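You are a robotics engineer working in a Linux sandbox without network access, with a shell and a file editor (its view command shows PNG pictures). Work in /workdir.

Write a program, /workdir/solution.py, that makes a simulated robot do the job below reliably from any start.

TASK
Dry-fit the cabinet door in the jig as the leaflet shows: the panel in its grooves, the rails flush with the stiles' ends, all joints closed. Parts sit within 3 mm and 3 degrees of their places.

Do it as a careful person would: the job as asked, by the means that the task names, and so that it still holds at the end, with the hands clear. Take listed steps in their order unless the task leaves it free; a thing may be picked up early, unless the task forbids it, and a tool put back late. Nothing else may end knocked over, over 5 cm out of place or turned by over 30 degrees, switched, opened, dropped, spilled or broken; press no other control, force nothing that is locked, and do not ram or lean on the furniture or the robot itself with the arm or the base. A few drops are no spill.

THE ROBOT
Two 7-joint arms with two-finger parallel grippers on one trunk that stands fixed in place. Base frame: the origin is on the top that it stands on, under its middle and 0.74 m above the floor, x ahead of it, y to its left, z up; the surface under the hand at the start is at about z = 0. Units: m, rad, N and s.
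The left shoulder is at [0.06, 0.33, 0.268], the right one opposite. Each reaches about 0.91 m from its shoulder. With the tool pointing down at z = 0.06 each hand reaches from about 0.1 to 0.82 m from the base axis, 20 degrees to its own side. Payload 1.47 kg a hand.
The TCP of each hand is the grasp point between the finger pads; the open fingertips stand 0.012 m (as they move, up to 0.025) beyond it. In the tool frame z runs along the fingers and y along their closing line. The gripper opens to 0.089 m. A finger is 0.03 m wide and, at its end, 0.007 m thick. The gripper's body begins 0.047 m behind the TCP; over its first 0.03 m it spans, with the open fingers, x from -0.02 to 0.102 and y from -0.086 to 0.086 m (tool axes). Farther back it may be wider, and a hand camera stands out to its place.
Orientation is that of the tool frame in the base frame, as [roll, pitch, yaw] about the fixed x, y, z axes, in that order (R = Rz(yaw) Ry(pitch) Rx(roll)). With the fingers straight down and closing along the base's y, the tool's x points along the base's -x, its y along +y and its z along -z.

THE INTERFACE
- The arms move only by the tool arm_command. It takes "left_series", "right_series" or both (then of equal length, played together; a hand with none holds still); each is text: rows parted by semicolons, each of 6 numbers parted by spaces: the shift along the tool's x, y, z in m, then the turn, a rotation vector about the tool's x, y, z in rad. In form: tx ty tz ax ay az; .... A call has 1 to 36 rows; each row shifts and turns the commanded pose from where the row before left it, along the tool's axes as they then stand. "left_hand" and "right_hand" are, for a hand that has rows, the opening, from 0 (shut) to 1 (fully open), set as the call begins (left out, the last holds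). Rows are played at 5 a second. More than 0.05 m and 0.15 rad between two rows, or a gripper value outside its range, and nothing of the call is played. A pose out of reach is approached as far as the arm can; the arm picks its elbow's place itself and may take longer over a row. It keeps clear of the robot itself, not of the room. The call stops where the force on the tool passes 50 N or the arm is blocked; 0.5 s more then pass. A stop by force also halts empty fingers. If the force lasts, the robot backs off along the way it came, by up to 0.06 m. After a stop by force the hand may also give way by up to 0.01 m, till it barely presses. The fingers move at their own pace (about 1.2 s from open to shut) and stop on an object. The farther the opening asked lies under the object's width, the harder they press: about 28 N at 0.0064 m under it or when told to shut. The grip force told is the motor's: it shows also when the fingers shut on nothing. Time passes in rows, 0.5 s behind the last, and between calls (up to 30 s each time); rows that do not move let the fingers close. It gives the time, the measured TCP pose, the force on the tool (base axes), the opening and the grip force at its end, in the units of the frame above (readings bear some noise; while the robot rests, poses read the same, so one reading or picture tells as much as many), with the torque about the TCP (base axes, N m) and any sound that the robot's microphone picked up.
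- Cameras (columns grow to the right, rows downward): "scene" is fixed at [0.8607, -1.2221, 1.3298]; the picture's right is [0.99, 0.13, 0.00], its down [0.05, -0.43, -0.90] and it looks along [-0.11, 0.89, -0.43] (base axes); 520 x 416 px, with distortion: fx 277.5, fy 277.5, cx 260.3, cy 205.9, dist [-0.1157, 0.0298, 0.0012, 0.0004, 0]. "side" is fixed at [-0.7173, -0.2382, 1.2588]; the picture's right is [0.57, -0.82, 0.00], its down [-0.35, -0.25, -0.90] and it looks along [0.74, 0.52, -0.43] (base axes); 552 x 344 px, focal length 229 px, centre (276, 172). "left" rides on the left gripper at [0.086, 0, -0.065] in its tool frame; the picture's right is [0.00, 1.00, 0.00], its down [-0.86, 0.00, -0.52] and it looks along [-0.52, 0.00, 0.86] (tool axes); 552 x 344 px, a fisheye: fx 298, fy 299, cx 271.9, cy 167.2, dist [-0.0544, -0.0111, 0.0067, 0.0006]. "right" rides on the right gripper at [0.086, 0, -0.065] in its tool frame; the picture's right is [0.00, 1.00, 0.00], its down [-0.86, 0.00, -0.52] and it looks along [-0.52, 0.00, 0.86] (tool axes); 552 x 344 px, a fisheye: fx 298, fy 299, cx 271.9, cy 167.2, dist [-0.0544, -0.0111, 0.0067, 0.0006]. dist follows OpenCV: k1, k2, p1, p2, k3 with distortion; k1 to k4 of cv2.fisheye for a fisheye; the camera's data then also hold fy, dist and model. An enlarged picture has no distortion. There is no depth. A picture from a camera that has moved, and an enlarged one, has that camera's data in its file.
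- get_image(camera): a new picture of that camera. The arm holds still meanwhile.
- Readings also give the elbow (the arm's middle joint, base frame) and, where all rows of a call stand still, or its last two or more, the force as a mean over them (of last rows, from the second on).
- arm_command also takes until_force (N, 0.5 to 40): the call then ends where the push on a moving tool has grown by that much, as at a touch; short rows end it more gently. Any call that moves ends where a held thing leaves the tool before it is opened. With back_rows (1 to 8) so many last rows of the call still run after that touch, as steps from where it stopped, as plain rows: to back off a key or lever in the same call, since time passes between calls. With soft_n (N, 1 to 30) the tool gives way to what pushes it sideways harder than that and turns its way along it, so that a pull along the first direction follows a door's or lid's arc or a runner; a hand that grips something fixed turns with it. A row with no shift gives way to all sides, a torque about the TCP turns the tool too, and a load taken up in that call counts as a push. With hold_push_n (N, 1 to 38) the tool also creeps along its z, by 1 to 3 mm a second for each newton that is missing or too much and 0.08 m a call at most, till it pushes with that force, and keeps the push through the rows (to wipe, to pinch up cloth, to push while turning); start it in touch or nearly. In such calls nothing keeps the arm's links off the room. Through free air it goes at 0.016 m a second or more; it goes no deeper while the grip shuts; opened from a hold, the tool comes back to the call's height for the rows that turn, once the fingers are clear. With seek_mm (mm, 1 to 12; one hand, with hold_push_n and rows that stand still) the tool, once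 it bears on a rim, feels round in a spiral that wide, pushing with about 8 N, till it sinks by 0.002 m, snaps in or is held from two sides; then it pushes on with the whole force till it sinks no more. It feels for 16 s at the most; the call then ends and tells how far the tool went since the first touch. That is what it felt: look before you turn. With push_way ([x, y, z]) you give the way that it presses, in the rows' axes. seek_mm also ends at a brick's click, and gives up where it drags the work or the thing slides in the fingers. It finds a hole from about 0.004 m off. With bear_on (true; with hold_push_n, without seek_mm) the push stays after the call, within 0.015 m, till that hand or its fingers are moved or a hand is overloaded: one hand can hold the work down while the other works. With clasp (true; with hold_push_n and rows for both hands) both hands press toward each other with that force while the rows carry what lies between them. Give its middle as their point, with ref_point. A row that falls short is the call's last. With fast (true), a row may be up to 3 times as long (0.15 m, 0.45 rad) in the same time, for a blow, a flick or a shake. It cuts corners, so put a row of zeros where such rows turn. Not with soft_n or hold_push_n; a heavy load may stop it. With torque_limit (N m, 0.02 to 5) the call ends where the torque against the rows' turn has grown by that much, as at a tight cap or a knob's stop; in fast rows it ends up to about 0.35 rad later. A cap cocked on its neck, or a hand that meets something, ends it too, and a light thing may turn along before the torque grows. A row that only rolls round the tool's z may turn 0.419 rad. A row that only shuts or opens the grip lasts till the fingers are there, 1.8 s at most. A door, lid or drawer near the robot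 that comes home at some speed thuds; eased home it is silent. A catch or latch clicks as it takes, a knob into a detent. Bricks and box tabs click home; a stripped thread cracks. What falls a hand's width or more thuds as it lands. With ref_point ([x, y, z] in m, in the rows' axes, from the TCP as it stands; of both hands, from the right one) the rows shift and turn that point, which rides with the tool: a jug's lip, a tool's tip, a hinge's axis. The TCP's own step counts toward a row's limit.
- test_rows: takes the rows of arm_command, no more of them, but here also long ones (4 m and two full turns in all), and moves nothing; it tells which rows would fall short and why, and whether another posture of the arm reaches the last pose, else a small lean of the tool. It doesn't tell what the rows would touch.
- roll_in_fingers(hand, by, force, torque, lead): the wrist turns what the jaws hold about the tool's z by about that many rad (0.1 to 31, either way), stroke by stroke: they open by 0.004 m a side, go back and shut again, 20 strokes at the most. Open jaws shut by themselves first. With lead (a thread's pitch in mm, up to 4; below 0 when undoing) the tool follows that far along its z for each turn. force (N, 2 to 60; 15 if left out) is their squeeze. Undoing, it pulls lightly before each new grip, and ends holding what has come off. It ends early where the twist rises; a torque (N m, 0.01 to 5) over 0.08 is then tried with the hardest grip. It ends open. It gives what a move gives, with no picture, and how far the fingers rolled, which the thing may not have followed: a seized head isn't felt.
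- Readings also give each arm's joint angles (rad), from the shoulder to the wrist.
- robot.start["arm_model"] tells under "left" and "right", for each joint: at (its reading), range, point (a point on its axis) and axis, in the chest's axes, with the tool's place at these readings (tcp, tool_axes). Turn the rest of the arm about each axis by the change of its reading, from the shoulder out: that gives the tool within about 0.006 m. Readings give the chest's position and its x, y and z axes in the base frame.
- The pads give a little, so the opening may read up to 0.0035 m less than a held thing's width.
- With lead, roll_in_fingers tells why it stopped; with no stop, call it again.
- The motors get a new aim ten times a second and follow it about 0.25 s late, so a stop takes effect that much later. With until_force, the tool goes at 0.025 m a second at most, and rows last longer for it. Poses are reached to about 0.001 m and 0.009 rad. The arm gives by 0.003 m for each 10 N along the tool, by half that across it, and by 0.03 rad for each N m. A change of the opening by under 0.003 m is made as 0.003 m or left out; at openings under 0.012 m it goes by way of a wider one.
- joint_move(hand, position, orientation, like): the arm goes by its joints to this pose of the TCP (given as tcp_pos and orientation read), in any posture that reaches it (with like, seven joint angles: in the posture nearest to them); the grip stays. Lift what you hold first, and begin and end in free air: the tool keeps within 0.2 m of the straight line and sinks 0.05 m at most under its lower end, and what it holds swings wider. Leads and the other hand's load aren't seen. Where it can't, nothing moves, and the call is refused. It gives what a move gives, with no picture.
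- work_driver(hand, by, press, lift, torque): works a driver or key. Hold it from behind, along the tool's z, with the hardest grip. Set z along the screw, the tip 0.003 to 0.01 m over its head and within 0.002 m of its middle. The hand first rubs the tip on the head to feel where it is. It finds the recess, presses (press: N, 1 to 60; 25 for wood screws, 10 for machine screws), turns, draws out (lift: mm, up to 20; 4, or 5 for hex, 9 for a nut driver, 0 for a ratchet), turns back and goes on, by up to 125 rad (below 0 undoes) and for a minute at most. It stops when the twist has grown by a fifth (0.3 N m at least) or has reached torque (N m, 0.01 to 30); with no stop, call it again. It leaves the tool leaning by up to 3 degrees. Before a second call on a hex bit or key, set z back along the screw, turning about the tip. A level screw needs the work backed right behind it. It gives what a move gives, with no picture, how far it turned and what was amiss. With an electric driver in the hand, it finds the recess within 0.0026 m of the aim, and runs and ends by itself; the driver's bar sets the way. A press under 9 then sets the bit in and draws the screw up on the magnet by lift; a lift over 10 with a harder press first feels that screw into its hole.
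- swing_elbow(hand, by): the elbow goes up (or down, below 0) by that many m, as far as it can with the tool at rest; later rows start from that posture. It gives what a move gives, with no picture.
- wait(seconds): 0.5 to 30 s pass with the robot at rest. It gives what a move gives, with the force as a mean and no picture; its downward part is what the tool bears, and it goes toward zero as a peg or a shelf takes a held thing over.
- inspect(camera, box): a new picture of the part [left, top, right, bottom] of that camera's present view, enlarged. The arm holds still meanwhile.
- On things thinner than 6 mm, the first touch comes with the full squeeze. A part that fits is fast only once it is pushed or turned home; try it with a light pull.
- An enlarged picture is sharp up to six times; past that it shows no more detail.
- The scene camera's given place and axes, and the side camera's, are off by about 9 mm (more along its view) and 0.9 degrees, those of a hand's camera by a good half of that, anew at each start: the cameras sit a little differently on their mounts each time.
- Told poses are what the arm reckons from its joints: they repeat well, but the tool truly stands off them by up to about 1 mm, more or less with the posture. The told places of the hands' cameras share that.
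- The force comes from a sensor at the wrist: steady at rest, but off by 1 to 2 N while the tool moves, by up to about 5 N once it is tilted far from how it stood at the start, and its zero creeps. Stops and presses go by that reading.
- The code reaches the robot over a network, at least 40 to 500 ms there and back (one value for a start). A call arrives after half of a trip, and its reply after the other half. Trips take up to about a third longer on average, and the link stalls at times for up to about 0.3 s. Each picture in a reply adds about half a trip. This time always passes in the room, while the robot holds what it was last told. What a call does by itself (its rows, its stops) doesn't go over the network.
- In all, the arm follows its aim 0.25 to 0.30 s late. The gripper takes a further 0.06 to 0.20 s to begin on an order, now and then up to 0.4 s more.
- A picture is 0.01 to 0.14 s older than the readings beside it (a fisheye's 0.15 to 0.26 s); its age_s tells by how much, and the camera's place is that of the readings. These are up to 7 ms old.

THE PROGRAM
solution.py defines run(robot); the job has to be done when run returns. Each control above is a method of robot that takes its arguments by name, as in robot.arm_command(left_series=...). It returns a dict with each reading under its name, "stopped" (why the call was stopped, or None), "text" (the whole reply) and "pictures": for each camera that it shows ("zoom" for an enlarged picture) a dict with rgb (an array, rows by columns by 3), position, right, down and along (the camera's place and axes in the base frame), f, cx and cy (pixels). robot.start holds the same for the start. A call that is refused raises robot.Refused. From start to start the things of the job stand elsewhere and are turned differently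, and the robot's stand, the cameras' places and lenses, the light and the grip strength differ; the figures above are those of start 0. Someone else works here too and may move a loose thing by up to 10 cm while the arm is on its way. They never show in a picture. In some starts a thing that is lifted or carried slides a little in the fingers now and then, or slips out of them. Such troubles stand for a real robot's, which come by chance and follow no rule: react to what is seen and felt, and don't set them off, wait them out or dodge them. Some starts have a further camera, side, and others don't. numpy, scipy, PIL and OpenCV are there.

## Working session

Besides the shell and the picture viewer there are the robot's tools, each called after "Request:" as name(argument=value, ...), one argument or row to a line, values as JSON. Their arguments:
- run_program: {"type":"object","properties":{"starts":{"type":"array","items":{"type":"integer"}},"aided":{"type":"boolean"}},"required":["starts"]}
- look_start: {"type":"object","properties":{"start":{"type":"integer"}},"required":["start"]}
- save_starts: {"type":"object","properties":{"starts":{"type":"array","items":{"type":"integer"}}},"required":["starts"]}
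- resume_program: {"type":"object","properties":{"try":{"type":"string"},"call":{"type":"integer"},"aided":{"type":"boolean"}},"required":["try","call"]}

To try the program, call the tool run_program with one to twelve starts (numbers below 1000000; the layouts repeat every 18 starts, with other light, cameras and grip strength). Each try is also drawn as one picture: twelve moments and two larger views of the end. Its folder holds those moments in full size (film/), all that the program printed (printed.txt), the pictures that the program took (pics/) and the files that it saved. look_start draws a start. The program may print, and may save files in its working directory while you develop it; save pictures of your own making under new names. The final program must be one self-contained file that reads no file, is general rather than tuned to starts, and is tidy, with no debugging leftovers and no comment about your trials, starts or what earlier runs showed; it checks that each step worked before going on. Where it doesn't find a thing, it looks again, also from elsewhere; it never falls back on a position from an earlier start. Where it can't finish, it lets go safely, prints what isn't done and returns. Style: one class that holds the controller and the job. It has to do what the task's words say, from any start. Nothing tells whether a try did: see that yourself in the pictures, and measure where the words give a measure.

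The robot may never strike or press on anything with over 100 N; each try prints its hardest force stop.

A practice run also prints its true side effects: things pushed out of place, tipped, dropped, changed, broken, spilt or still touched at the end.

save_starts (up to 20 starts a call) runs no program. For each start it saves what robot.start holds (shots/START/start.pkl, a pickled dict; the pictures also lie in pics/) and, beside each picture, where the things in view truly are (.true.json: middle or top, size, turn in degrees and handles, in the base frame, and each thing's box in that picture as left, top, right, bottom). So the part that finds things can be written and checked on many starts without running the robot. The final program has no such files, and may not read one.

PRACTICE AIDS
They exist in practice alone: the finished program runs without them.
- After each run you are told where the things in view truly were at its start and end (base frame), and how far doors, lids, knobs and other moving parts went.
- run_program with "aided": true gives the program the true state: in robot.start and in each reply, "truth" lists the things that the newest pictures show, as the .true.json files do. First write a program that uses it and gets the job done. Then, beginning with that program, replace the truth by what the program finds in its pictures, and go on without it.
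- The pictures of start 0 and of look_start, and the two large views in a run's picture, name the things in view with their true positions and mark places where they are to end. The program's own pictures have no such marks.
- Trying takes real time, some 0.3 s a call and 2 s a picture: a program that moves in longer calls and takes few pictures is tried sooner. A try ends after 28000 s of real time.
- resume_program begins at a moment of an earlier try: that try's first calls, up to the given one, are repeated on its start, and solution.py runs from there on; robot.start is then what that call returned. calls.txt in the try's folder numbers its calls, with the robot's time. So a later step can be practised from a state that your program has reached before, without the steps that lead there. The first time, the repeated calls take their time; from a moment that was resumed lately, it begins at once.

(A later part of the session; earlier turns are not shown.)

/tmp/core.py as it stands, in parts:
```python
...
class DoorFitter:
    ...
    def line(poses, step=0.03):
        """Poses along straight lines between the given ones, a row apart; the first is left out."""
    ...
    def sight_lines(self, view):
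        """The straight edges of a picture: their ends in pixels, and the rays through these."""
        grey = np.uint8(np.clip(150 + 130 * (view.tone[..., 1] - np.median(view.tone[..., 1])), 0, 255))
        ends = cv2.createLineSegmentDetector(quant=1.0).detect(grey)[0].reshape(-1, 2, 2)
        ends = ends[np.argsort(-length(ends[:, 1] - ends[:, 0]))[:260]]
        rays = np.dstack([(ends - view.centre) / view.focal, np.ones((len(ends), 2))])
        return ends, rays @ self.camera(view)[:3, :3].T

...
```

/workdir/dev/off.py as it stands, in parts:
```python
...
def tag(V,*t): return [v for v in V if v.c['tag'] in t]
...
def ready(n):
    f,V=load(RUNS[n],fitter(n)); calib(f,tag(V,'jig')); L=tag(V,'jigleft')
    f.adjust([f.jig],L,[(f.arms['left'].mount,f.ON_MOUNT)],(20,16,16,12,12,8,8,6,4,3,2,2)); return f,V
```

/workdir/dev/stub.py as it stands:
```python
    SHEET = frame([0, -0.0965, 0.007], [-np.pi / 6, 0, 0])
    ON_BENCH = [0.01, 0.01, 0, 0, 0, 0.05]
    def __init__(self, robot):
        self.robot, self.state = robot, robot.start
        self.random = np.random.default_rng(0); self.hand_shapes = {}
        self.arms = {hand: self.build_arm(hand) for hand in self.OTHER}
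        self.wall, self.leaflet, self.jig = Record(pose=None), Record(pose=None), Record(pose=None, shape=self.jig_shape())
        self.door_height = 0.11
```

```bash
cd /workdir && cat src/40_fit.py src/45_find.py
```

```text
    # ------------------------------------------------------------------ measuring

    def make_view(self, hand, picture):
        axes = Rotation.from_matrix(np.c_[picture['right'], picture['down'], picture['along']]).as_matrix()
        tone = cv2.GaussianBlur(np.log(picture['rgb'].astype(np.float32) + 20), (0, 0), 0.8)
        peer = self.OTHER[hand]
        middles, radii = self.body(peer, self.joints(peer))
        balls = np.unique(np.c_[middles[0, :6].reshape(-1, 3), radii[:6].ravel()], axis=0)
        fingers = Record(shape=Record(planes=self.hand(hand).shape.planes[:2]), pose=self.tool(hand))
        return Record(arm=self.arms[hand], told=frame(picture['position'], axes), pose=np.eye(4), tone=tone,
                      focal=picture['f'], centre=np.array([picture['cx'], picture['cy']]) - 0.5,
                      hands=[fingers, self.hand(peer)], balls=balls, edges={})

    @staticmethod
    def camera(view):
        """Where the camera truly was: as told, corrected for its mount and for this one view."""
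        return view.told @ view.arm.mount.pose @ view.pose

    def pixels(self, view, points):
        local = moved(inverse(self.camera(view)), points)
        return view.centre + view.focal * local[..., :2] / np.maximum(local[..., 2:], 1e-3)

    def visible(self, view, points, things):
        """Which points lie in the picture and behind neither these things nor the robot."""
        eye, pixels = self.camera(view)[:3, 3], self.pixels(view, points)
        seen = np.all((pixels > 5) & (pixels < np.array(view.tone.shape[1::-1]) - 6), 1)
        for thing in [*things, *view.hands]:
            seen[seen] = ~self.hidden(thing, eye, points[seen])
        rays, balls = points[seen] - eye, view.balls[:, :3] - eye
        along = unit(rays) @ balls.T
        hit = (length(balls) ** 2 - along ** 2 < view.balls[:, 3] ** 2) & (along > 0) & (along < length(rays)[:, None])
        seen[seen] = ~hit.any(1)
        return seen

    def match(self, view, thing, chosen, reach):
        """For edge points of a thing: the edge's normal in the picture, and offset and strength of the nearest step."""
        points = moved(thing.pose, thing.shape.points[chosen])
        pixels = self.pixels(view, points)
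        along = unit(self.pixels(view, points + 1e-3 * thing.shape.ways[chosen] @ thing.pose[:3, :3].T) - pixels)
        normal = along[:, ::-1] * [-1, 1]
        marks = np.arange(-np.ceil(reach) - 2, np.ceil(reach) + 3)
        grid = (pixels[:, None] + marks[:, None] * normal[:, None]).astype(np.float32)
        along = along[:, None].astype(np.float32)
        profile = sum(cv2.remap(view.tone, grid + k * along, None, cv2.INTER_LINEAR, borderMode=cv2.BORDER_REPLICATE)
                      for k in (-3, -1.5, 0, 1.5, 3)) / 5
        slope = length(profile[:, 2:] - profile[:, :-2]) / 2
        before, at, after = slope[:, :-2], slope[:, 1:-1], slope[:, 2:]
        peak = (at >= before) & (at > after) & (at > 0.012)
        offsets = marks[2:-2] + peak * 0.5 * (before - after) / np.minimum(before - 2 * at + after, -1e-9)
        strength = peak * np.minimum(at / 0.05, 1)
        best = np.arange(len(points)), (strength * np.exp(-0.5 * (offsets / (0.6 * reach)) ** 2)).argmax(1)
        return normal, offsets[best], strength[best]

    def adjust(self, things, views, free, reaches, others=()):
        """Shift poses till the things' edges lie on the pictures' edges, looking less far each round.

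        free lists (record, leeway of its six degrees of freedom); a record is a thing, a view or a camera mount.
        """
        leeway = np.concatenate([spread for _, spread in free]) + 1e-9
        total = np.zeros(len(leeway))
        for turn, reach in enumerate(reaches):
            if turn % 3 == 0:
                pairs = [(view, thing, self.visible(view, moved(thing.pose, thing.shape.points), [*things, *others]))
                         for view in views for thing in things]
            rows = []
            for view, thing, seen in pairs:
                if not seen.any():
                    continue
                normal, offset, weight = self.match(view, thing, seen, reach)
                into = inverse(self.camera(view)) @ thing.pose
                own = thing.shape.points[seen]
                local = moved(into, own)
                slope = np.c_[normal, -np.sum(normal * local[:, :2], 1) / local[:, 2]] * view.focal / local[:, 2:]
                by_thing = np.c_[slope @ into[:3, :3], np.cross(own, slope @ into[:3, :3])]
                by_camera = -np.c_[slope, np.cross(local, slope)]
                blocks = [by_thing if who is thing else by_camera * (who is view or who is view.arm.mount)
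                          for who, _ in free]
                rows.append(np.column_stack([*blocks, offset, weight]))
            if not rows:
                return
            rows = np.vstack(rows)
            slopes, offsets, step = rows[:, :-2], rows[:, -2], np.zeros(len(leeway))
            for width in (1, 0.5, 0.3, 0.25):
                weighted = slopes.T * rows[:, -1] ** 2 / (1 + ((offsets - slopes @ step) / (width * reach)) ** 2)
                weighted /= reach ** 2
                step = np.linalg.solve(weighted @ slopes + np.diag(leeway ** -2.0),
                                       weighted @ offsets - total / leeway ** 2)
            total += step
            for (who, _), change in zip(free, step.reshape(-1, 6)):
                who.pose = who.pose @ frame(change[:3], change[3:])

    def support(self, thing, views, others=()):
        """The share of a thing's visible edges that the pictures bear out."""
        hits = [np.zeros(10)]
        for view in views:
            seen = self.visible(view, moved(thing.pose, thing.shape.points), [thing, *others])
            if seen.any():
                _, offset, strength = self.match(view, thing, seen, 3)
                hits.append(strength * np.exp(-0.5 * (offset / 1.2) ** 2))
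        return np.concatenate(hits).mean()

    @staticmethod
    def edge_map(view, blur):
        """At half size and for eight directions: how near a pixel is to an edge that runs that way."""
        if blur not in view.edges:
            gx, gy = (cv2.Sobel(view.tone, cv2.CV_32F, k, 1 - k, scale=1 / 8) for k in (1, 0))
            xx, xy, yy = (cv2.GaussianBlur((a * b).sum(2), (0, 0), 1) for a, b in ((gx, gx), (gx, gy), (gy, gy)))
            angle, strength = np.arctan2(-2 * xy, yy - xx), np.sqrt(np.hypot(2 * xy, yy - xx))
            ridge = cv2.Canny((gx * 4000).astype(np.int16), (gy * 4000).astype(np.int16), 36, 60, L2gradient=True) > 0
            maps = []
            for k in range(8):
                aligned, nearness = ridge & (np.cos(angle - k * np.pi / 4) > 0.8), 0
                for level in (0.015, 0.04):
                    away = cv2.distanceTransform(np.uint8(~(aligned & (strength > level))), cv2.DIST_L2, 3)[::2, ::2]
                    nearness = nearness + 0.5 * np.exp(-0.5 * np.minimum(away / blur, 9) ** 2)
                maps.append(np.pad(nearness[1:-1, 1:-1], 1))
            view.edges[blur] = np.array(maps)
        return view.edges[blur]

    def on_edges(self, view, points, ways, blur):
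        """How well edge points with their directions fall on the picture's edges, from 0 to 1."""
        edges, pixels = self.edge_map(view, blur), self.pixels(view, points)
        along = self.pixels(view, points + 1e-3 * ways) - pixels
        direction = np.rint(np.arctan2(along[..., 1], along[..., 0]) * 8 / np.pi).astype(int) % 8
        cell = np.clip(np.rint(pixels / 2), 0, np.array(edges.shape[:0:-1]) - 1).astype(int)
        return edges[direction, cell[..., 1], cell[..., 0]]

    @staticmethod
    def places(xs, ys, yaws):
        """A grid of poses on the bench."""
        poses = np.tile([frame(turn=[0, 0, yaw]) for yaw in yaws], (len(xs), len(ys), 1, 1, 1))
        poses[..., 0, 3], poses[..., 1, 3] = np.reshape(xs, (-1, 1, 1)), np.reshape(ys, (-1, 1))
        return poses.reshape(-1, 4, 4)

    def find_on_bench(self, thing, views, places, others=()):
        """Put an upright thing at the best of these places and return how well the pictures bear it out."""
        on_top = ~self.hidden(Record(shape=thing.shape, pose=np.eye(4)), [0, 0, 9], thing.shape.points)
        scores = 0
        for view in views:
            seen = self.visible(view, moved(places.mean(0), thing.shape.points), others) & on_top
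            sample = self.random.permutation(np.flatnonzero(seen))[:min(seen.sum() // 3, 50)]
            points, ways = thing.shape.points[sample], thing.shape.ways[sample]
            scores = scores + np.concatenate([
                self.on_edges(view, moved(some, points), ways @ some[:, :3, :3].transpose(0, 2, 1), 5).sum(1)
                for some in np.array_split(places, len(places) // 2000 + 1)])
        found = []
        for _ in range(6):
            thing.pose = places[scores.argmax()]
            scores[length(moved(places - thing.pose, thing.shape.corners[:8])).max(1) < 0.012] = 0
            self.adjust([thing], views, [(thing, self.ON_BENCH)], (8, 6, 4, 3, 2, 2), others)
            found.append((self.support(thing, views, others), thing.pose))
        quality, thing.pose = max(found, key=lambda entry: entry[0])
        return quality

    def find_steel_plate(self, views):
        """The place where two dark grey strips flank a wooden base."""
        grid = np.stack(np.meshgrid(np.arange(0, 1, 0.005), np.arange(-0.6, 0.6, 0.005), 0.008, indexing='ij'), -1)
        steel = 0
        for view in views:
            usual = np.median(view.tone, (0, 1))
            grey = view.tone[..., 0] - view.tone[..., 2] < usual[0] - usual[2] - 0.22
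            dark = view.tone[..., 1] < usual[1] - 0.2
            layers = np.dstack([grey & dark, grey]).astype(np.float32)
            steel = steel + cv2.remap(layers, self.pixels(view, grid[:, :, 0]).astype(np.float32), None, cv2.INTER_LINEAR)
        steel = cv2.GaussianBlur(steel, (0, 0), 1)
        places = self.places(np.arange(0.33, 0.68, 0.008), np.arange(-0.25, 0.3, 0.008), np.arange(0, np.pi, 0.05))
        scores = 0
        for y, layer, sign in ((0.06, 0, 1), (-0.06, 0, 1), (0, 1, -1), (0.09, 0, -0.5), (-0.09, 0, -0.5)):
            cell = np.rint(moved(places, np.linspace([-0.135, y, 0], [0.135, y, 0], 10)) / 0.005).astype(int)
            scores = scores + sign * steel[cell[..., 0], cell[..., 1] + 120, layer].sum(1)
        return places[scores.argmax()]


    # ------------------------------------------------------------------ finding the parts

    def things(self, *but):
        """Everything known to stand on the bench."""
        things = [self.jig, self.leaflet, *self.boards.values(), *self.loose, *self.fitted]
        return [thing for thing in things if thing.pose is not None and not any(thing is other for other in but)]

    def sight_lines(self, view):
        """The straight edges of a picture: their ends in pixels, and the rays through these."""
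        grey = np.uint8(np.clip(150 + 130 * (view.tone[..., 1] - np.median(view.tone[..., 1])), 0, 255))
        ends = cv2.createLineSegmentDetector(quant=1.0).detect(grey)[0].reshape(-1, 2, 2)
        ends = ends[np.argsort(-length(ends[:, 1] - ends[:, 0]))[:260]]
        rays = np.dstack([(ends - view.centre) / view.focal, np.ones((len(ends), 2))])
        return ends, rays @ self.camera(view)[:3, :3].T

    def edges_in_space(self, views):
        """Straight edges over the bench that two pictures agree on, best first: [edge, end, 3]."""
        found = []
        for (a, (_, rays)), (b, (ends, far)) in itertools.permutations([(v, self.sight_lines(v)) for v in views], 2):
            eye, planes = self.camera(a)[:3, 3], unit(np.cross(far[:, 0], far[:, 1]))
            ranges = planes @ (self.camera(b)[:3, 3] - eye) / (rays @ planes.T + 1e-12)
            heights = eye[2] + ranges * rays[..., 2:]
            crossing = np.abs(unit(np.cross(rays[:, 0], rays[:, 1])) @ planes.T) < 0.985
            i, j = np.nonzero(crossing & np.all((heights > -0.003) & (heights < 0.17), 1))
            edges, span = eye + ranges[i, :, j, None] * rays[i], ends[j, 1:] - ends[j, :1]
            low, high = np.sort(np.sum((self.pixels(b, edges) - ends[j, :1]) * span, 2) / length(span) ** 2).T
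            shared = (np.minimum(high, 1) - np.maximum(low, 0)) / (np.maximum(high, 1) - np.minimum(low, 0))
            found.append(np.c_[edges.reshape(-1, 6), shared][shared > 0.4])
        found = np.vstack(found)
        edges = found[:, :6].reshape(-1, 2, 3)
        points, ways = np.linspace(edges[:, 0], edges[:, 1], 7)[1:-1], unit(edges[:, 1] - edges[:, 0])
        scores = found[:, 6] + sum(np.minimum(2 * self.on_edges(view, points, ways, 2), 1).mean(0) ** 2 for view in views)
        return edges[np.argsort(-scores)[:3000]]

    @staticmethod
    def corners(edges):
        """Where two edges meet at a right angle: the corner, its three directions and how far both edges reach."""
        middles, ways, spans = edges.mean(1), unit(edges[:, 1] - edges[:, 0]), length(edges[:, 1] - edges[:, 0])
        i, j = np.nonzero((np.abs(ways @ ways.T) < 0.12) & (spans[:, None] > spans) & (cdist(middles, middles) < 0.2))
        apart = middles[j] - middles[i]
        first, second = -np.sum(apart * ways[i], 1), np.sum(apart * ways[j], 1)
        u, v = ways[i] * np.sign(first)[:, None], ways[j] * np.sign(second)[:, None]
        w = unit(np.cross(u, v))
        middle, half = np.abs(np.c_[first, second]), np.c_[spans[i], spans[j]] / 2
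        meet = (np.abs(np.sum(apart * w, 1)) < 0.003) & np.all((middle - half > -0.004) & (middle - half < 0.03), 1)
        return (middles[i] - middle[:, :1] * u)[meet], np.stack([u, np.cross(w, u), w], 2)[meet], (middle + half)[meet]

    def guesses(self, kind, corners, views):
        """Poses that put a part's corner on one of these corners, the likeliest distinct ones."""
        origins, ways, spans = corners
        poses = []
        for order, side in itertools.product(itertools.permutations(range(3)), (1, -1)):
            size = kind.size[list(order)]
            fits = np.all((spans < size[:2] + 0.005) & (spans > 0.3 * size[:2]), 1)
            some = np.tile(np.eye(4), (fits.sum(), 1, 1))
            some[:, :3, order] = ways[fits]
            some[:, :3, 1] *= np.linalg.det(some)[:, None]
            some[:, :3, 3] = origins[fits] + ways[fits] @ (size * [1, 1, side] / 2)
            poses.append(some)
        poses = np.concatenate(poses)
        poses = poses[poses[:, 2, 3] - np.abs(poses[:, 2, :3]) @ kind.size / 2 > -0.006]
        cells = np.c_[poses[:, :3, 3] / 0.003, np.abs(poses[:, :3, :3]).reshape(-1, 9) / 0.08].round()
        poses = poses[np.unique(cells, axis=0, return_index=True)[1]]
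        signs = np.array([np.roll([along, a, b], axis) for axis in range(3) for a in (1, -1) for b in (1, -1)
                          for along in ((-0.75, -0.25, 0.25, 0.75) if axis != 1 else (0,))])
        points, faces = moved(poses, signs * kind.size / 2), np.trunc(signs)
        along = (faces == 0) @ poses[:, :3, :3].transpose(0, 2, 1)
        scores = 0
        for view in views:
            eyes = moved(inverse(poses), self.camera(view)[None, :3, 3])
            seen = np.any(eyes * faces > kind.size / 2, 2)
            scores = scores + (seen * self.on_edges(view, points, along, 2)).sum(1) / seen.sum(1)
        chosen = []
        while len(chosen) < 8 and scores.max(initial=0) > 0:
            chosen.append(poses[scores.argmax()])
            scores[np.abs(moved(inverse(chosen[-1]), points) / (kind.size / 2 + 0.005)).max((1, 2)) < 1] = 0
        return chosen

    def redness(self, part, views, others):
        """The share of a part's visible bulk that is redder than the bench, as the door's wood is."""
        points, votes = moved(part.pose, part.shape.filling), [np.zeros(1)]
        for view in views:
            column, row = np.rint(self.pixels(view, points[self.visible(view, points, others)])).astype(int).T
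            red = cv2.blur(view.tone[..., 0] - view.tone[..., 1], (5, 5))
            votes.append(np.clip((red[row, column] - np.median(red[::8, ::8])) / 0.04, 0, 1))
        return np.concatenate(votes).mean()

    def settle(self, part, views, others, reaches=(5, 4, 3, 3, 2, 2)):
        """Fit a loose part with its groove either way, and keep the better fit."""
        fits, guess = [], part.pose
        for turn in part.kind.turned:
            part.pose = guess @ turn
            self.adjust([part], views, [(part, self.LOOSE)], reaches, others)
            fits.append((self.support(part, views, others), part.pose))
        part.quality, part.pose = max(fits, key=lambda fit: fit[0])
        part.quality *= 0.4 + 0.6 * self.redness(part, views, others)

    def room_between(self, shape, poses, things):
        """The least gap between a shape, at any of these poses, and the things; negative where they overlap."""
        least, poses = 0.05, np.reshape(poses, (-1, 4, 4))
        for thing in things:
            into = inverse(thing.pose) @ poses
            for solid, points in ((thing.shape, moved(into, shape.points)), (shape, moved(inverse(into), thing.shape.points))):
                near = np.all((points > solid.low - 0.02) & (points < solid.high + 0.02), -1)
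                least = self.depth(solid, points[near]).min(initial=least)
        return least

    def find_parts(self, views, wanted):
        """Add to the loose parts those of the wanted kinds that the pictures show."""
        edges = self.edges_in_space(views)
        for kind in wanted:
            for thing in self.things():
                edges = edges[self.depth(thing.shape, moved(inverse(thing.pose), edges)).max(1) > 0.0025]
            best = Record(quality=0.25, pose=None)
            for pose in self.guesses(kind, self.corners(edges[:900]), views):
                part = Record(kind=kind, shape=kind.shape, pose=pose)
                if self.room_between(part.shape, pose, self.things()) > -0.005:
                    self.settle(part, views, self.things())
                    best = part if part.quality > best.quality else best
            if best.pose is not None:
                self.loose.append(best)

    def find_board(self, hand, views):
        board, side = self.boards[hand], np.arange(0.1, 0.58, 0.007) * (1 if hand == 'left' else -1)
        places = self.places(np.arange(0.38, 0.62, 0.007), side, np.arange(0, np.pi, 0.06))
        return self.find_on_bench(board, views, places, self.things(board))
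```

```bash
cd /workdir && cat src/70_job.py dev/off.py dev/t_find.py dev/watch.py dev/collect2.py dev/py
```

```text
    # ------------------------------------------------------------------ getting ready

    def park(self, hand):
        """Take a hand up and out to its own side."""
        place = [0.52, 0.47, 0.3] if hand == 'left' else [0.42, -0.45, 0.32]
        now = self.joints(hand)
        options = [self.posture_for(hand, frame(place, [0, 0, yaw]) @ frame(turn=self.DOWN)) for yaw in (-1.2, 0, 1.2)]
        options = [(cost + length(posture - now), posture) for posture, cost in options if posture is not None]
        self.travel(hand, min(options, key=lambda option: option[0])[1])

    def views_of(self, hand, target, offsets, **options):
        views = [self.look(hand, target, np.array(offset), **options) for offset in offsets]
        return [view for view in views if view]

    def find_jig(self):
        """Find the jig from all round; that also shows how the right camera sits on its mount."""
        views = self.views_of('right', [0.49, 0.03, 0.03], upright=True, offsets=[
            (-0.14, 0, 0.39), (0.01, 0.12, 0.37), (0.17, -0.03, 0.36), (0.01, -0.23, 0.35)])
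        self.jig.pose = self.find_steel_plate(views)
        self.adjust([self.jig], views, [(self.jig, self.ON_BENCH), (self.arms['right'].mount, self.ON_MOUNT)],
                    (20, 16, 16, 12, 12, 8, 8, 6, 4, 3, 2, 2))
        return views

    def find_leaflet(self):
        views = self.views_of('right', [0.19, 0, 0.14], [(0.33, -0.35, 0.33), (0.45, -0.1, 0.33)])
        places = self.places(np.arange(0.12, 0.27, 0.006), np.arange(-0.13, 0.13, 0.008), np.arange(1.25, 1.9, 0.03))
        return self.find_on_bench(self.leaflet, views, places, [self.jig]), views

    def find_wall(self, views):
        views = views + self.views_of('right', [0, 0.38, 0.47], [(0.42, -0.36, 0.19), (0.3, -0.5, 0.15)])
        views += self.views_of('right', [0.58, -0.42, 0], [(-0.1, 0.1, 0.45)], half_angle=0.57)
        places = self.places(np.arange(-0.08, 0.08, 0.008), np.arange(0.38, 0.68, 0.008), np.arange(-0.1, 0.1, 0.012))
        return self.find_on_bench(self.wall, views, places, [self.jig, self.leaflet])

    def slide_leaflet(self, goal):
        """Take the leaflet by its top edge and carry it just over the bench to another place."""
        def way_to(tool):
            return [frame([0.03, 0, 0.09]) @ tool, frame([-0.006, 0, 0.04]) @ tool, tool]

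        start, options = self.leaflet.pose, []
        for along, lean, roll in itertools.product((0, 0.03, -0.03), (0, 0.3, -0.3), (0, np.pi)):
            grasp = self.SHEET @ frame([along, 0.001, 0.287], [0, np.pi + lean, 0]) @ frame(turn=[0, 0, roll])
            cost = 30 * abs(along)
            for self.leaflet.pose in (goal, start):
                posture, effort = self.posture_before('right', way_to(self.leaflet.pose @ grasp))
                cost += effort
            options.append((cost, posture, grasp))
        cost, posture, grasp = min(options, key=lambda option: option[0])
        if cost == np.inf:
            raise RuntimeError('the leaflet is in the way of the left arm')
        self.travel('right', posture)
        self.play('right', way_to(start @ grasp), 0.012, opening=0.06)
        self.play('right', [start @ grasp], opening=0)
        up = frame([0, 0, 0.004])
        self.play('right', [up @ start @ grasp, up @ goal @ grasp, goal @ grasp], 0.008)
        self.leaflet.pose = goal
        self.play('right', [goal @ grasp], opening=0.06)
        self.play('right', way_to(goal @ grasp)[::-1], 0.015)
        self.play('right', [self.tool('right')], opening=0.089)

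    # Postures that sketch the left arm's way: round the stud, between the rod's tip and the mast, up, and forward.
    WAY_OUT = np.array([[0.15, -0.95, -1.1, 1.55, -0.75, 1.75, 1.6], [-0.25, -0.82, -0.8, 1.3, -0.9, 1.8, 1.1],
                        [-0.8, -1.05, -0.2, 1.65, -1.1, 2.05, 0.8], [-0.85, -1.2, 0, 1.7, -0.2, 2.15, 0.85],
                        [-0.9, -1.15, 0.2, 1.78, -0.05, 1.5, 0.85], [-1.45, -1.3, 0.5, 1.72, -0.25, 1.4, 0.8],
                        [-1.78, -1.1, 0.8, 1.6, -0.25, 1.2, 0.5], [-1.75, -0.3, 0.9, 1.48, -0.05, 1.1, 0.25],
                        [-1.2, 0.45, 1.3, 1.48, 0.2, 1.15, 0.1], [-0.6, 0.75, 0.95, 1.35, 0.45, 1.35, 0],
                        [0.2, 0.55, 0.1, 1.2, 0.1, 1.45, 0]])

    def way_out(self):
        """Join the sketched way where that is easiest, and fit it to the room as measured."""
        now = self.joints('left')
        room = [self.gaps('left', self.spaced([now, posture], 0.1)).min() for posture in self.WAY_OUT]
        rest = self.WAY_OUT[np.argmax(np.minimum(room, 0) + 1e-4 * np.arange(len(room))):]
        return self.ease('left', np.vstack([self.explore('left', now, rest[0]), rest[1:]]), 80)

    def free_left_arm(self):
        """Bring the left elbow out from behind the rod. Its shoulder sweeps wide, so the leaflet may have to make way."""
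        home = self.leaflet.pose
        self.park('right')
        self.leaflet.pose = home @ frame([-0.1, 0, 0])
        middles, radii = self.body('left', self.way_out())
        for shift in np.arange(0, 0.13, 0.01):
            self.leaflet.pose = home @ frame([-shift, 0, 0])
            if (self.distance(self.fixtures()[-1], middles) - radii)[:, :2].min() > 0.006:
                break
        aside, self.leaflet.pose = self.leaflet.pose, home
        print('shift', shift)
        if shift:
            self.slide_leaflet(aside)
            print(self.find_leaflet()[0], motion(inverse(aside) @ self.leaflet.pose))
            self.park('right')
        path = self.way_out(); print(len(path), self.gaps('left', path[2:]).min(), self.follow('left', path))
        if shift:
            self.slide_leaflet(home)
            print(self.find_leaflet()[0], motion(inverse(home) @ self.leaflet.pose))
import sys,types,glob,pickle,time,os; sys.path.insert(0,'/workdir/dev')
import numpy as np, cv2
from mont import mont
np.set_printoptions(precision=4,suppress=True,linewidth=200)
files=sorted(glob.glob('/workdir/src/*.py')); src=''.join(open(f).read() for f in files)
if '__init__' not in src: src+=open('/workdir/dev/stub.py').read()
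open(f'/tmp/core{os.getpid()}','w').write(src); os.replace(f'/tmp/core{os.getpid()}','/tmp/core.py'); sys.path.insert(0,'/tmp'); from core import *
def fitter(n=14): return DoorFitter(Record(start=pickle.load(open(f'/workdir/shots/{n}/start.pkl','rb'))))
def load(run,f=None):
    f=f or fitter(); V=[]
    for c in pickle.load(open(f'/workdir/runs/{run}/pics.pkl','rb')):
        if c is None: V.append(None); continue
        if 'state' in c: f.state=c['state']
        else:
            f.state=dict(f.state)
            for h,q in c['q'].items():
                T=f.forward(h,q)[0][0]; f.state.update({h+'_joint angles':q,h+'_tcp_pos':T[:3,3],h+'_orientation':Rotation.from_matrix(T[:3,:3]).as_euler('xyz')})
        v=f.make_view(c['hand'],c); v.rgb=c['rgb']; v.c=c; V.append(v)
    return f,V
def draw(f,v,things,scale=1.5):
    im=cv2.resize(v.rgb[:,:,::-1],None,fx=scale,fy=scale,interpolation=cv2.INTER_CUBIC)
    for t in things:
        X=moved(t.pose,t.shape.points)
        for p in (f.pixels(v,X[f.visible(v,X,things)])+.5)*scale-.5: cv2.circle(im,(int(p[0]*16),int(p[1]*16)),14,(255,0,0),-1,cv2.LINE_AA,4)
    return im
def calib(f,V,hand='right'):
    f.jig.pose=f.find_steel_plate(V); f.adjust([f.jig],V,[(f.jig,f.ON_BENCH),(f.arms[hand].mount,[.006,.006,.012,.012,.012,.012])],(20,16,16,12,12,8,8,6,4,3,2,2))
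def ray(f,v,u,w):
    C=f.camera(v); return C[:3,3],unit(C[:3,:3]@np.r_[(np.array([u,w])-v.centre)/v.focal,1])
def tri(R):
    A=sum(np.eye(3)-np.outer(d,d) for o,d in R); return np.linalg.solve(A,sum((np.eye(3)-np.outer(d,d))@o for o,d in R))
def rect(f,v,o,a,b,m,n):
    g=np.array(o)+np.arange(m)[None,:,None]*np.array(a)+np.arange(n)[:,None,None]*np.array(b)
    return cv2.remap(v.rgb[:,:,::-1],f.pixels(v,g).astype(np.float32),None,cv2.INTER_CUBIC)
NAMES='column loose door mast head rod stud lamp far far2 back leaflet peer'.split()
def worst(f,h,q,**k):
    g=f.gaps(h,q,**k)[0]; n=len(NAMES); return [(int(i//n),NAMES[i%n],round(float(g[i]),3)) for i in np.argsort(g)[:2]]
def tag(V,*t): return [v for v in V if v.c['tag'] in t]
RUNS={n:f'018_start{n}' for n in (0,12)}|{n:f'019_start{n}' for n in (1,2,3,5,7,9,11,13)}|{n:f'020_start{n}' for n in (4,6,8,10,15,16,17,41)}
def ready(n):
    f,V=load(RUNS[n],fitter(n)); calib(f,tag(V,'jig')); L=tag(V,'jigleft')
    f.adjust([f.jig],L,[(f.arms['left'].mount,f.ON_MOUNT)],(20,16,16,12,12,8,8,6,4,3,2,2)); return f,V
from off import *
np.set_printoptions(precision=3,suppress=True,linewidth=200)
for n in map(int,sys.argv[1:]):
    f,V=ready(n); t=time.time(); S,R=tag(V,'stiles'),tag(V,'rails')
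    f.find_on_bench(f.leaflet,tag(V,'leaf'),f.places(np.arange(.12,.27,.006),np.arange(-.13,.13,.008),np.arange(1.25,1.9,.03)),[f.jig]); t=time.time()
    b=[f.find_board('right',S),f.find_board('left',R)]; t1=time.time()
    f.find_parts(S,[f.stile]*2); f.find_parts(R,[f.panel,f.rail,f.rail])
    print(n,'boards',np.array(b),round(t1-t),round(time.time()-t1),'s',*[f'{p.kind.name[0]} {p.quality:.2f} {p.pose[:3,3]}' for p in f.loose],flush=True)
    pickle.dump(dict(jig=f.jig.pose,leaf=f.leaflet.pose,boards={h:b.pose for h,b in f.boards.items()},parts=[(p.kind.name,p.pose) for p in f.loose]),open(f'/tmp/scene{n}.pkl','wb'))
    cv2.imwrite(f'/tmp/s{n}.png',draw(f,S[1],f.things(),1)); cv2.imwrite(f'/tmp/r{n}.png',draw(f,R[3],f.things(),1))


import pickle, time
np.set_printoptions(precision=4, suppress=True, linewidth=170)
class Watch:
    def __init__(s, r): s.r = r; s.start = r.start; s.Refused = r.Refused; s.pics = []; s.n = 0; s.tag = ''
    def __getattr__(s, n):
        def f(**k):
            o = getattr(s.r, n)(**k); s.n += 1
            for l in o['text'].split('\n'):
                if 'leant' in l or ('stopped' in l and 'until_force' not in k): print('!!', s.n, n, l[:130], o.get(('left' if 'left' in l or 'left_series' in k else 'right') + '_joint angles'))
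            if n == 'inspect':
                c = dict(o['pictures']['zoom']); c.update(hand=k['camera'], state=s.last, call=s.n, tag=s.tag, truth=o.get('truth')); s.pics.append(c)
            else: s.last = {a: b for a, b in o.items() if a not in ('pictures', 'text')}
            return o
        return f
    def save(s): pickle.dump(s.pics, open('pics.pkl', 'wb')); print('cpu', round(time.process_time()), 'calls', s.n, 'pics', len(s.pics))
def run(robot):
    w = Watch(robot); f = DoorFitter(w)
    try:
        w.tag = 'jig'; V = f.find_jig(); w.tag = 'leaf'; q, L = f.find_leaflet(); w.tag = 'wall'
        print(round(f.support(f.jig, V), 2), round(q, 2), round(f.find_wall(V + L), 2), motion(f.wall.pose)[[0, 1, 5]])
        w.tag = 'stiles'; f.views_of('right', [.5, -.25, .03], [(0, -.2, .4), (.2, 0, .4), (0, .22, .4), (-.15, .02, .44)], half_angle=.55)
        w.tag = 'leaf2'; f.free_left_arm(); f.park('right')
        w.tag = 'rails'; f.views_of('left', [.49, .37, .03], [(.05, .22, .4), (.24, 0, .4), (.02, -.22, .4), (-.12, -.05, .44)], half_angle=.55)
        w.tag = 'jigleft'; f.views_of('left', f.jig.pose[:3, 3] + [0, 0, .03], [(-0.14, 0, 0.39), (0.01, -0.12, 0.37), (0.17, 0.03, 0.36), (0.01, 0.23, 0.35)], upright=True)
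        f.park('left')
    finally: w.save()
#!/bin/sh
OMP_NUM_THREADS=1 OPENBLAS_NUM_THREADS=1 PYTHONPATH=/workdir/dev:$PYTHONPATH exec python3 "$@"
```

```bash
cd /workdir && cat dev/mont.py dev/fake.py dev/t_fake.py; cat > /tmp/a.py <<'E'
from off import *
ims=[]
for n in (6,12):
    f,V=ready(n); S=tag(V,'stiles')
    for v in S:
        im=v.rgb[:,:,::-1].copy()
        ends,_=f.sight_lines(v)
        for a,b in ends: cv2.line(im,tuple(int(x) for x in a),tuple(int(x) for x in b),tuple(int(x) for x in np.random.randint(0,255,3)),1,cv2.LINE_AA)
        ims.append(cv2.resize(im,(552,552)))
cv2.imwrite('/tmp/m.png',np.vstack([np.hstack(ims[:4]),np.hstack(ims[4:])]))
E
dev/py /tmp/a.py
```

```text
import sys, cv2, numpy as np
def mont(files, out, cols=2, scale=1.0):
    ims=[cv2.imread(f) if isinstance(f,str) else f for f in files]
    ims=[cv2.resize(i,None,fx=scale,fy=scale,interpolation=cv2.INTER_CUBIC if scale>1 else cv2.INTER_AREA) if scale!=1 else i for i in ims]
    h=max(i.shape[0] for i in ims); w=max(i.shape[1] for i in ims)
    rows=(len(ims)+cols-1)//cols
    M=np.zeros((rows*h,cols*w,3),np.uint8)
    for k,i in enumerate(ims):
        M[(k//cols)*h:(k//cols)*h+i.shape[0],(k%cols)*w:(k%cols)*w+i.shape[1]]=i
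    cv2.imwrite(out,M)
if __name__=='__main__':
    mont(sys.argv[4:], sys.argv[1], int(sys.argv[2]), float(sys.argv[3]))
import numpy as np, pickle, time, sys
from scipy.spatial.transform import Rotation
class Fake:
    def __init__(s,n,S,drift=0.03):
        s.start=pickle.load(open(f'/workdir/shots/{n}/start.pkl','rb')); s.st=dict(s.start); s.S=S; s.rng=np.random.default_rng(n); s.drift=drift; s.trace=[]; s.calls=0; s.swings=0
    def put(s,h,q):
        T=s.f.forward(h,q)[0][0]; s.st=dict(s.st); s.st.update({h+'_joint angles':q,h+'_tcp_pos':T[:3,3],h+'_orientation':Rotation.from_matrix(T[:3,:3]).as_euler('xyz'),'stopped':None}); s.trace.append(q); return s.st
    def arm_command(s,**k):
        h='left' if 'left_series' in k else 'right'; q=np.array(s.st[h+'_joint angles']); T=s.f.tool(h); s.calls+=1; b=s.rng.normal(0,s.drift,7)
        for r in k[h+'_series'].split(';'):
            r=np.array(r.split(),float); T=T@s.S.frame(r[:3],r[3:]); q1=s.f.reach(h,q[None],T,4)[0]; q=s.f.reach(h,q1+b*np.linalg.norm(q1-q),T,3)[0][0]; s.put(h,q)
        return s.st
    def swing_elbow(s,hand,by):
        q=np.array(s.st[hand+'_joint angles']); T=s.f.forward(hand,q)[0][0]; z=s.f.elbow_height(hand,q)[0]+by; s.swings+=1
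        for i in range(100):
            w,r,_=s.f.swivel(hand,q[None])
            if (z-s.f.elbow_height(hand,q)[0])*by<=0 or abs(r[0])<.003: break
            q=s.f.reach(hand,q+w*np.sign(r*by)*.05,T,3)[0][0]; s.put(hand,q)
        return s.st
    def wait(s,seconds): return s.st
    def inspect(s,camera,box): s.boxes=getattr(s,'boxes',[])+[(box,s.st[camera+'_joint angles'])]; return {'text':'','pictures':{'zoom':{}}}
    Refused=Exception
import sys; sys.path.insert(0,'/workdir')
import solution as S, numpy as np, os
from fake import Fake
from lay import LEAF
os.chdir('/tmp')
for n in map(int,sys.argv[1:]):
    r=Fake(n,S); D=S.DoorFitter
    class F(D):
        def __init__(s,w): D.__init__(s,w); r.f=s
        def make_view(s,h,p): return 1
        def find_steel_plate(s,v): return S.frame([.5,.03,0])
        def adjust(s,*a): pass
        def support(s,*a): return 1
        def find_on_bench(s,t,*a):
            x,y,a=LEAF[n%18]; t.pose=S.frame([x,y,0],[0,0,np.radians(a)]) if t is s.leaflet and t.pose is None else S.frame([-.002,.521+.1*(n%18==1),0]) if t is s.wall else t.pose; return 1
    S.DoorFitter=F; S.run(r); S.DoorFitter=D
```

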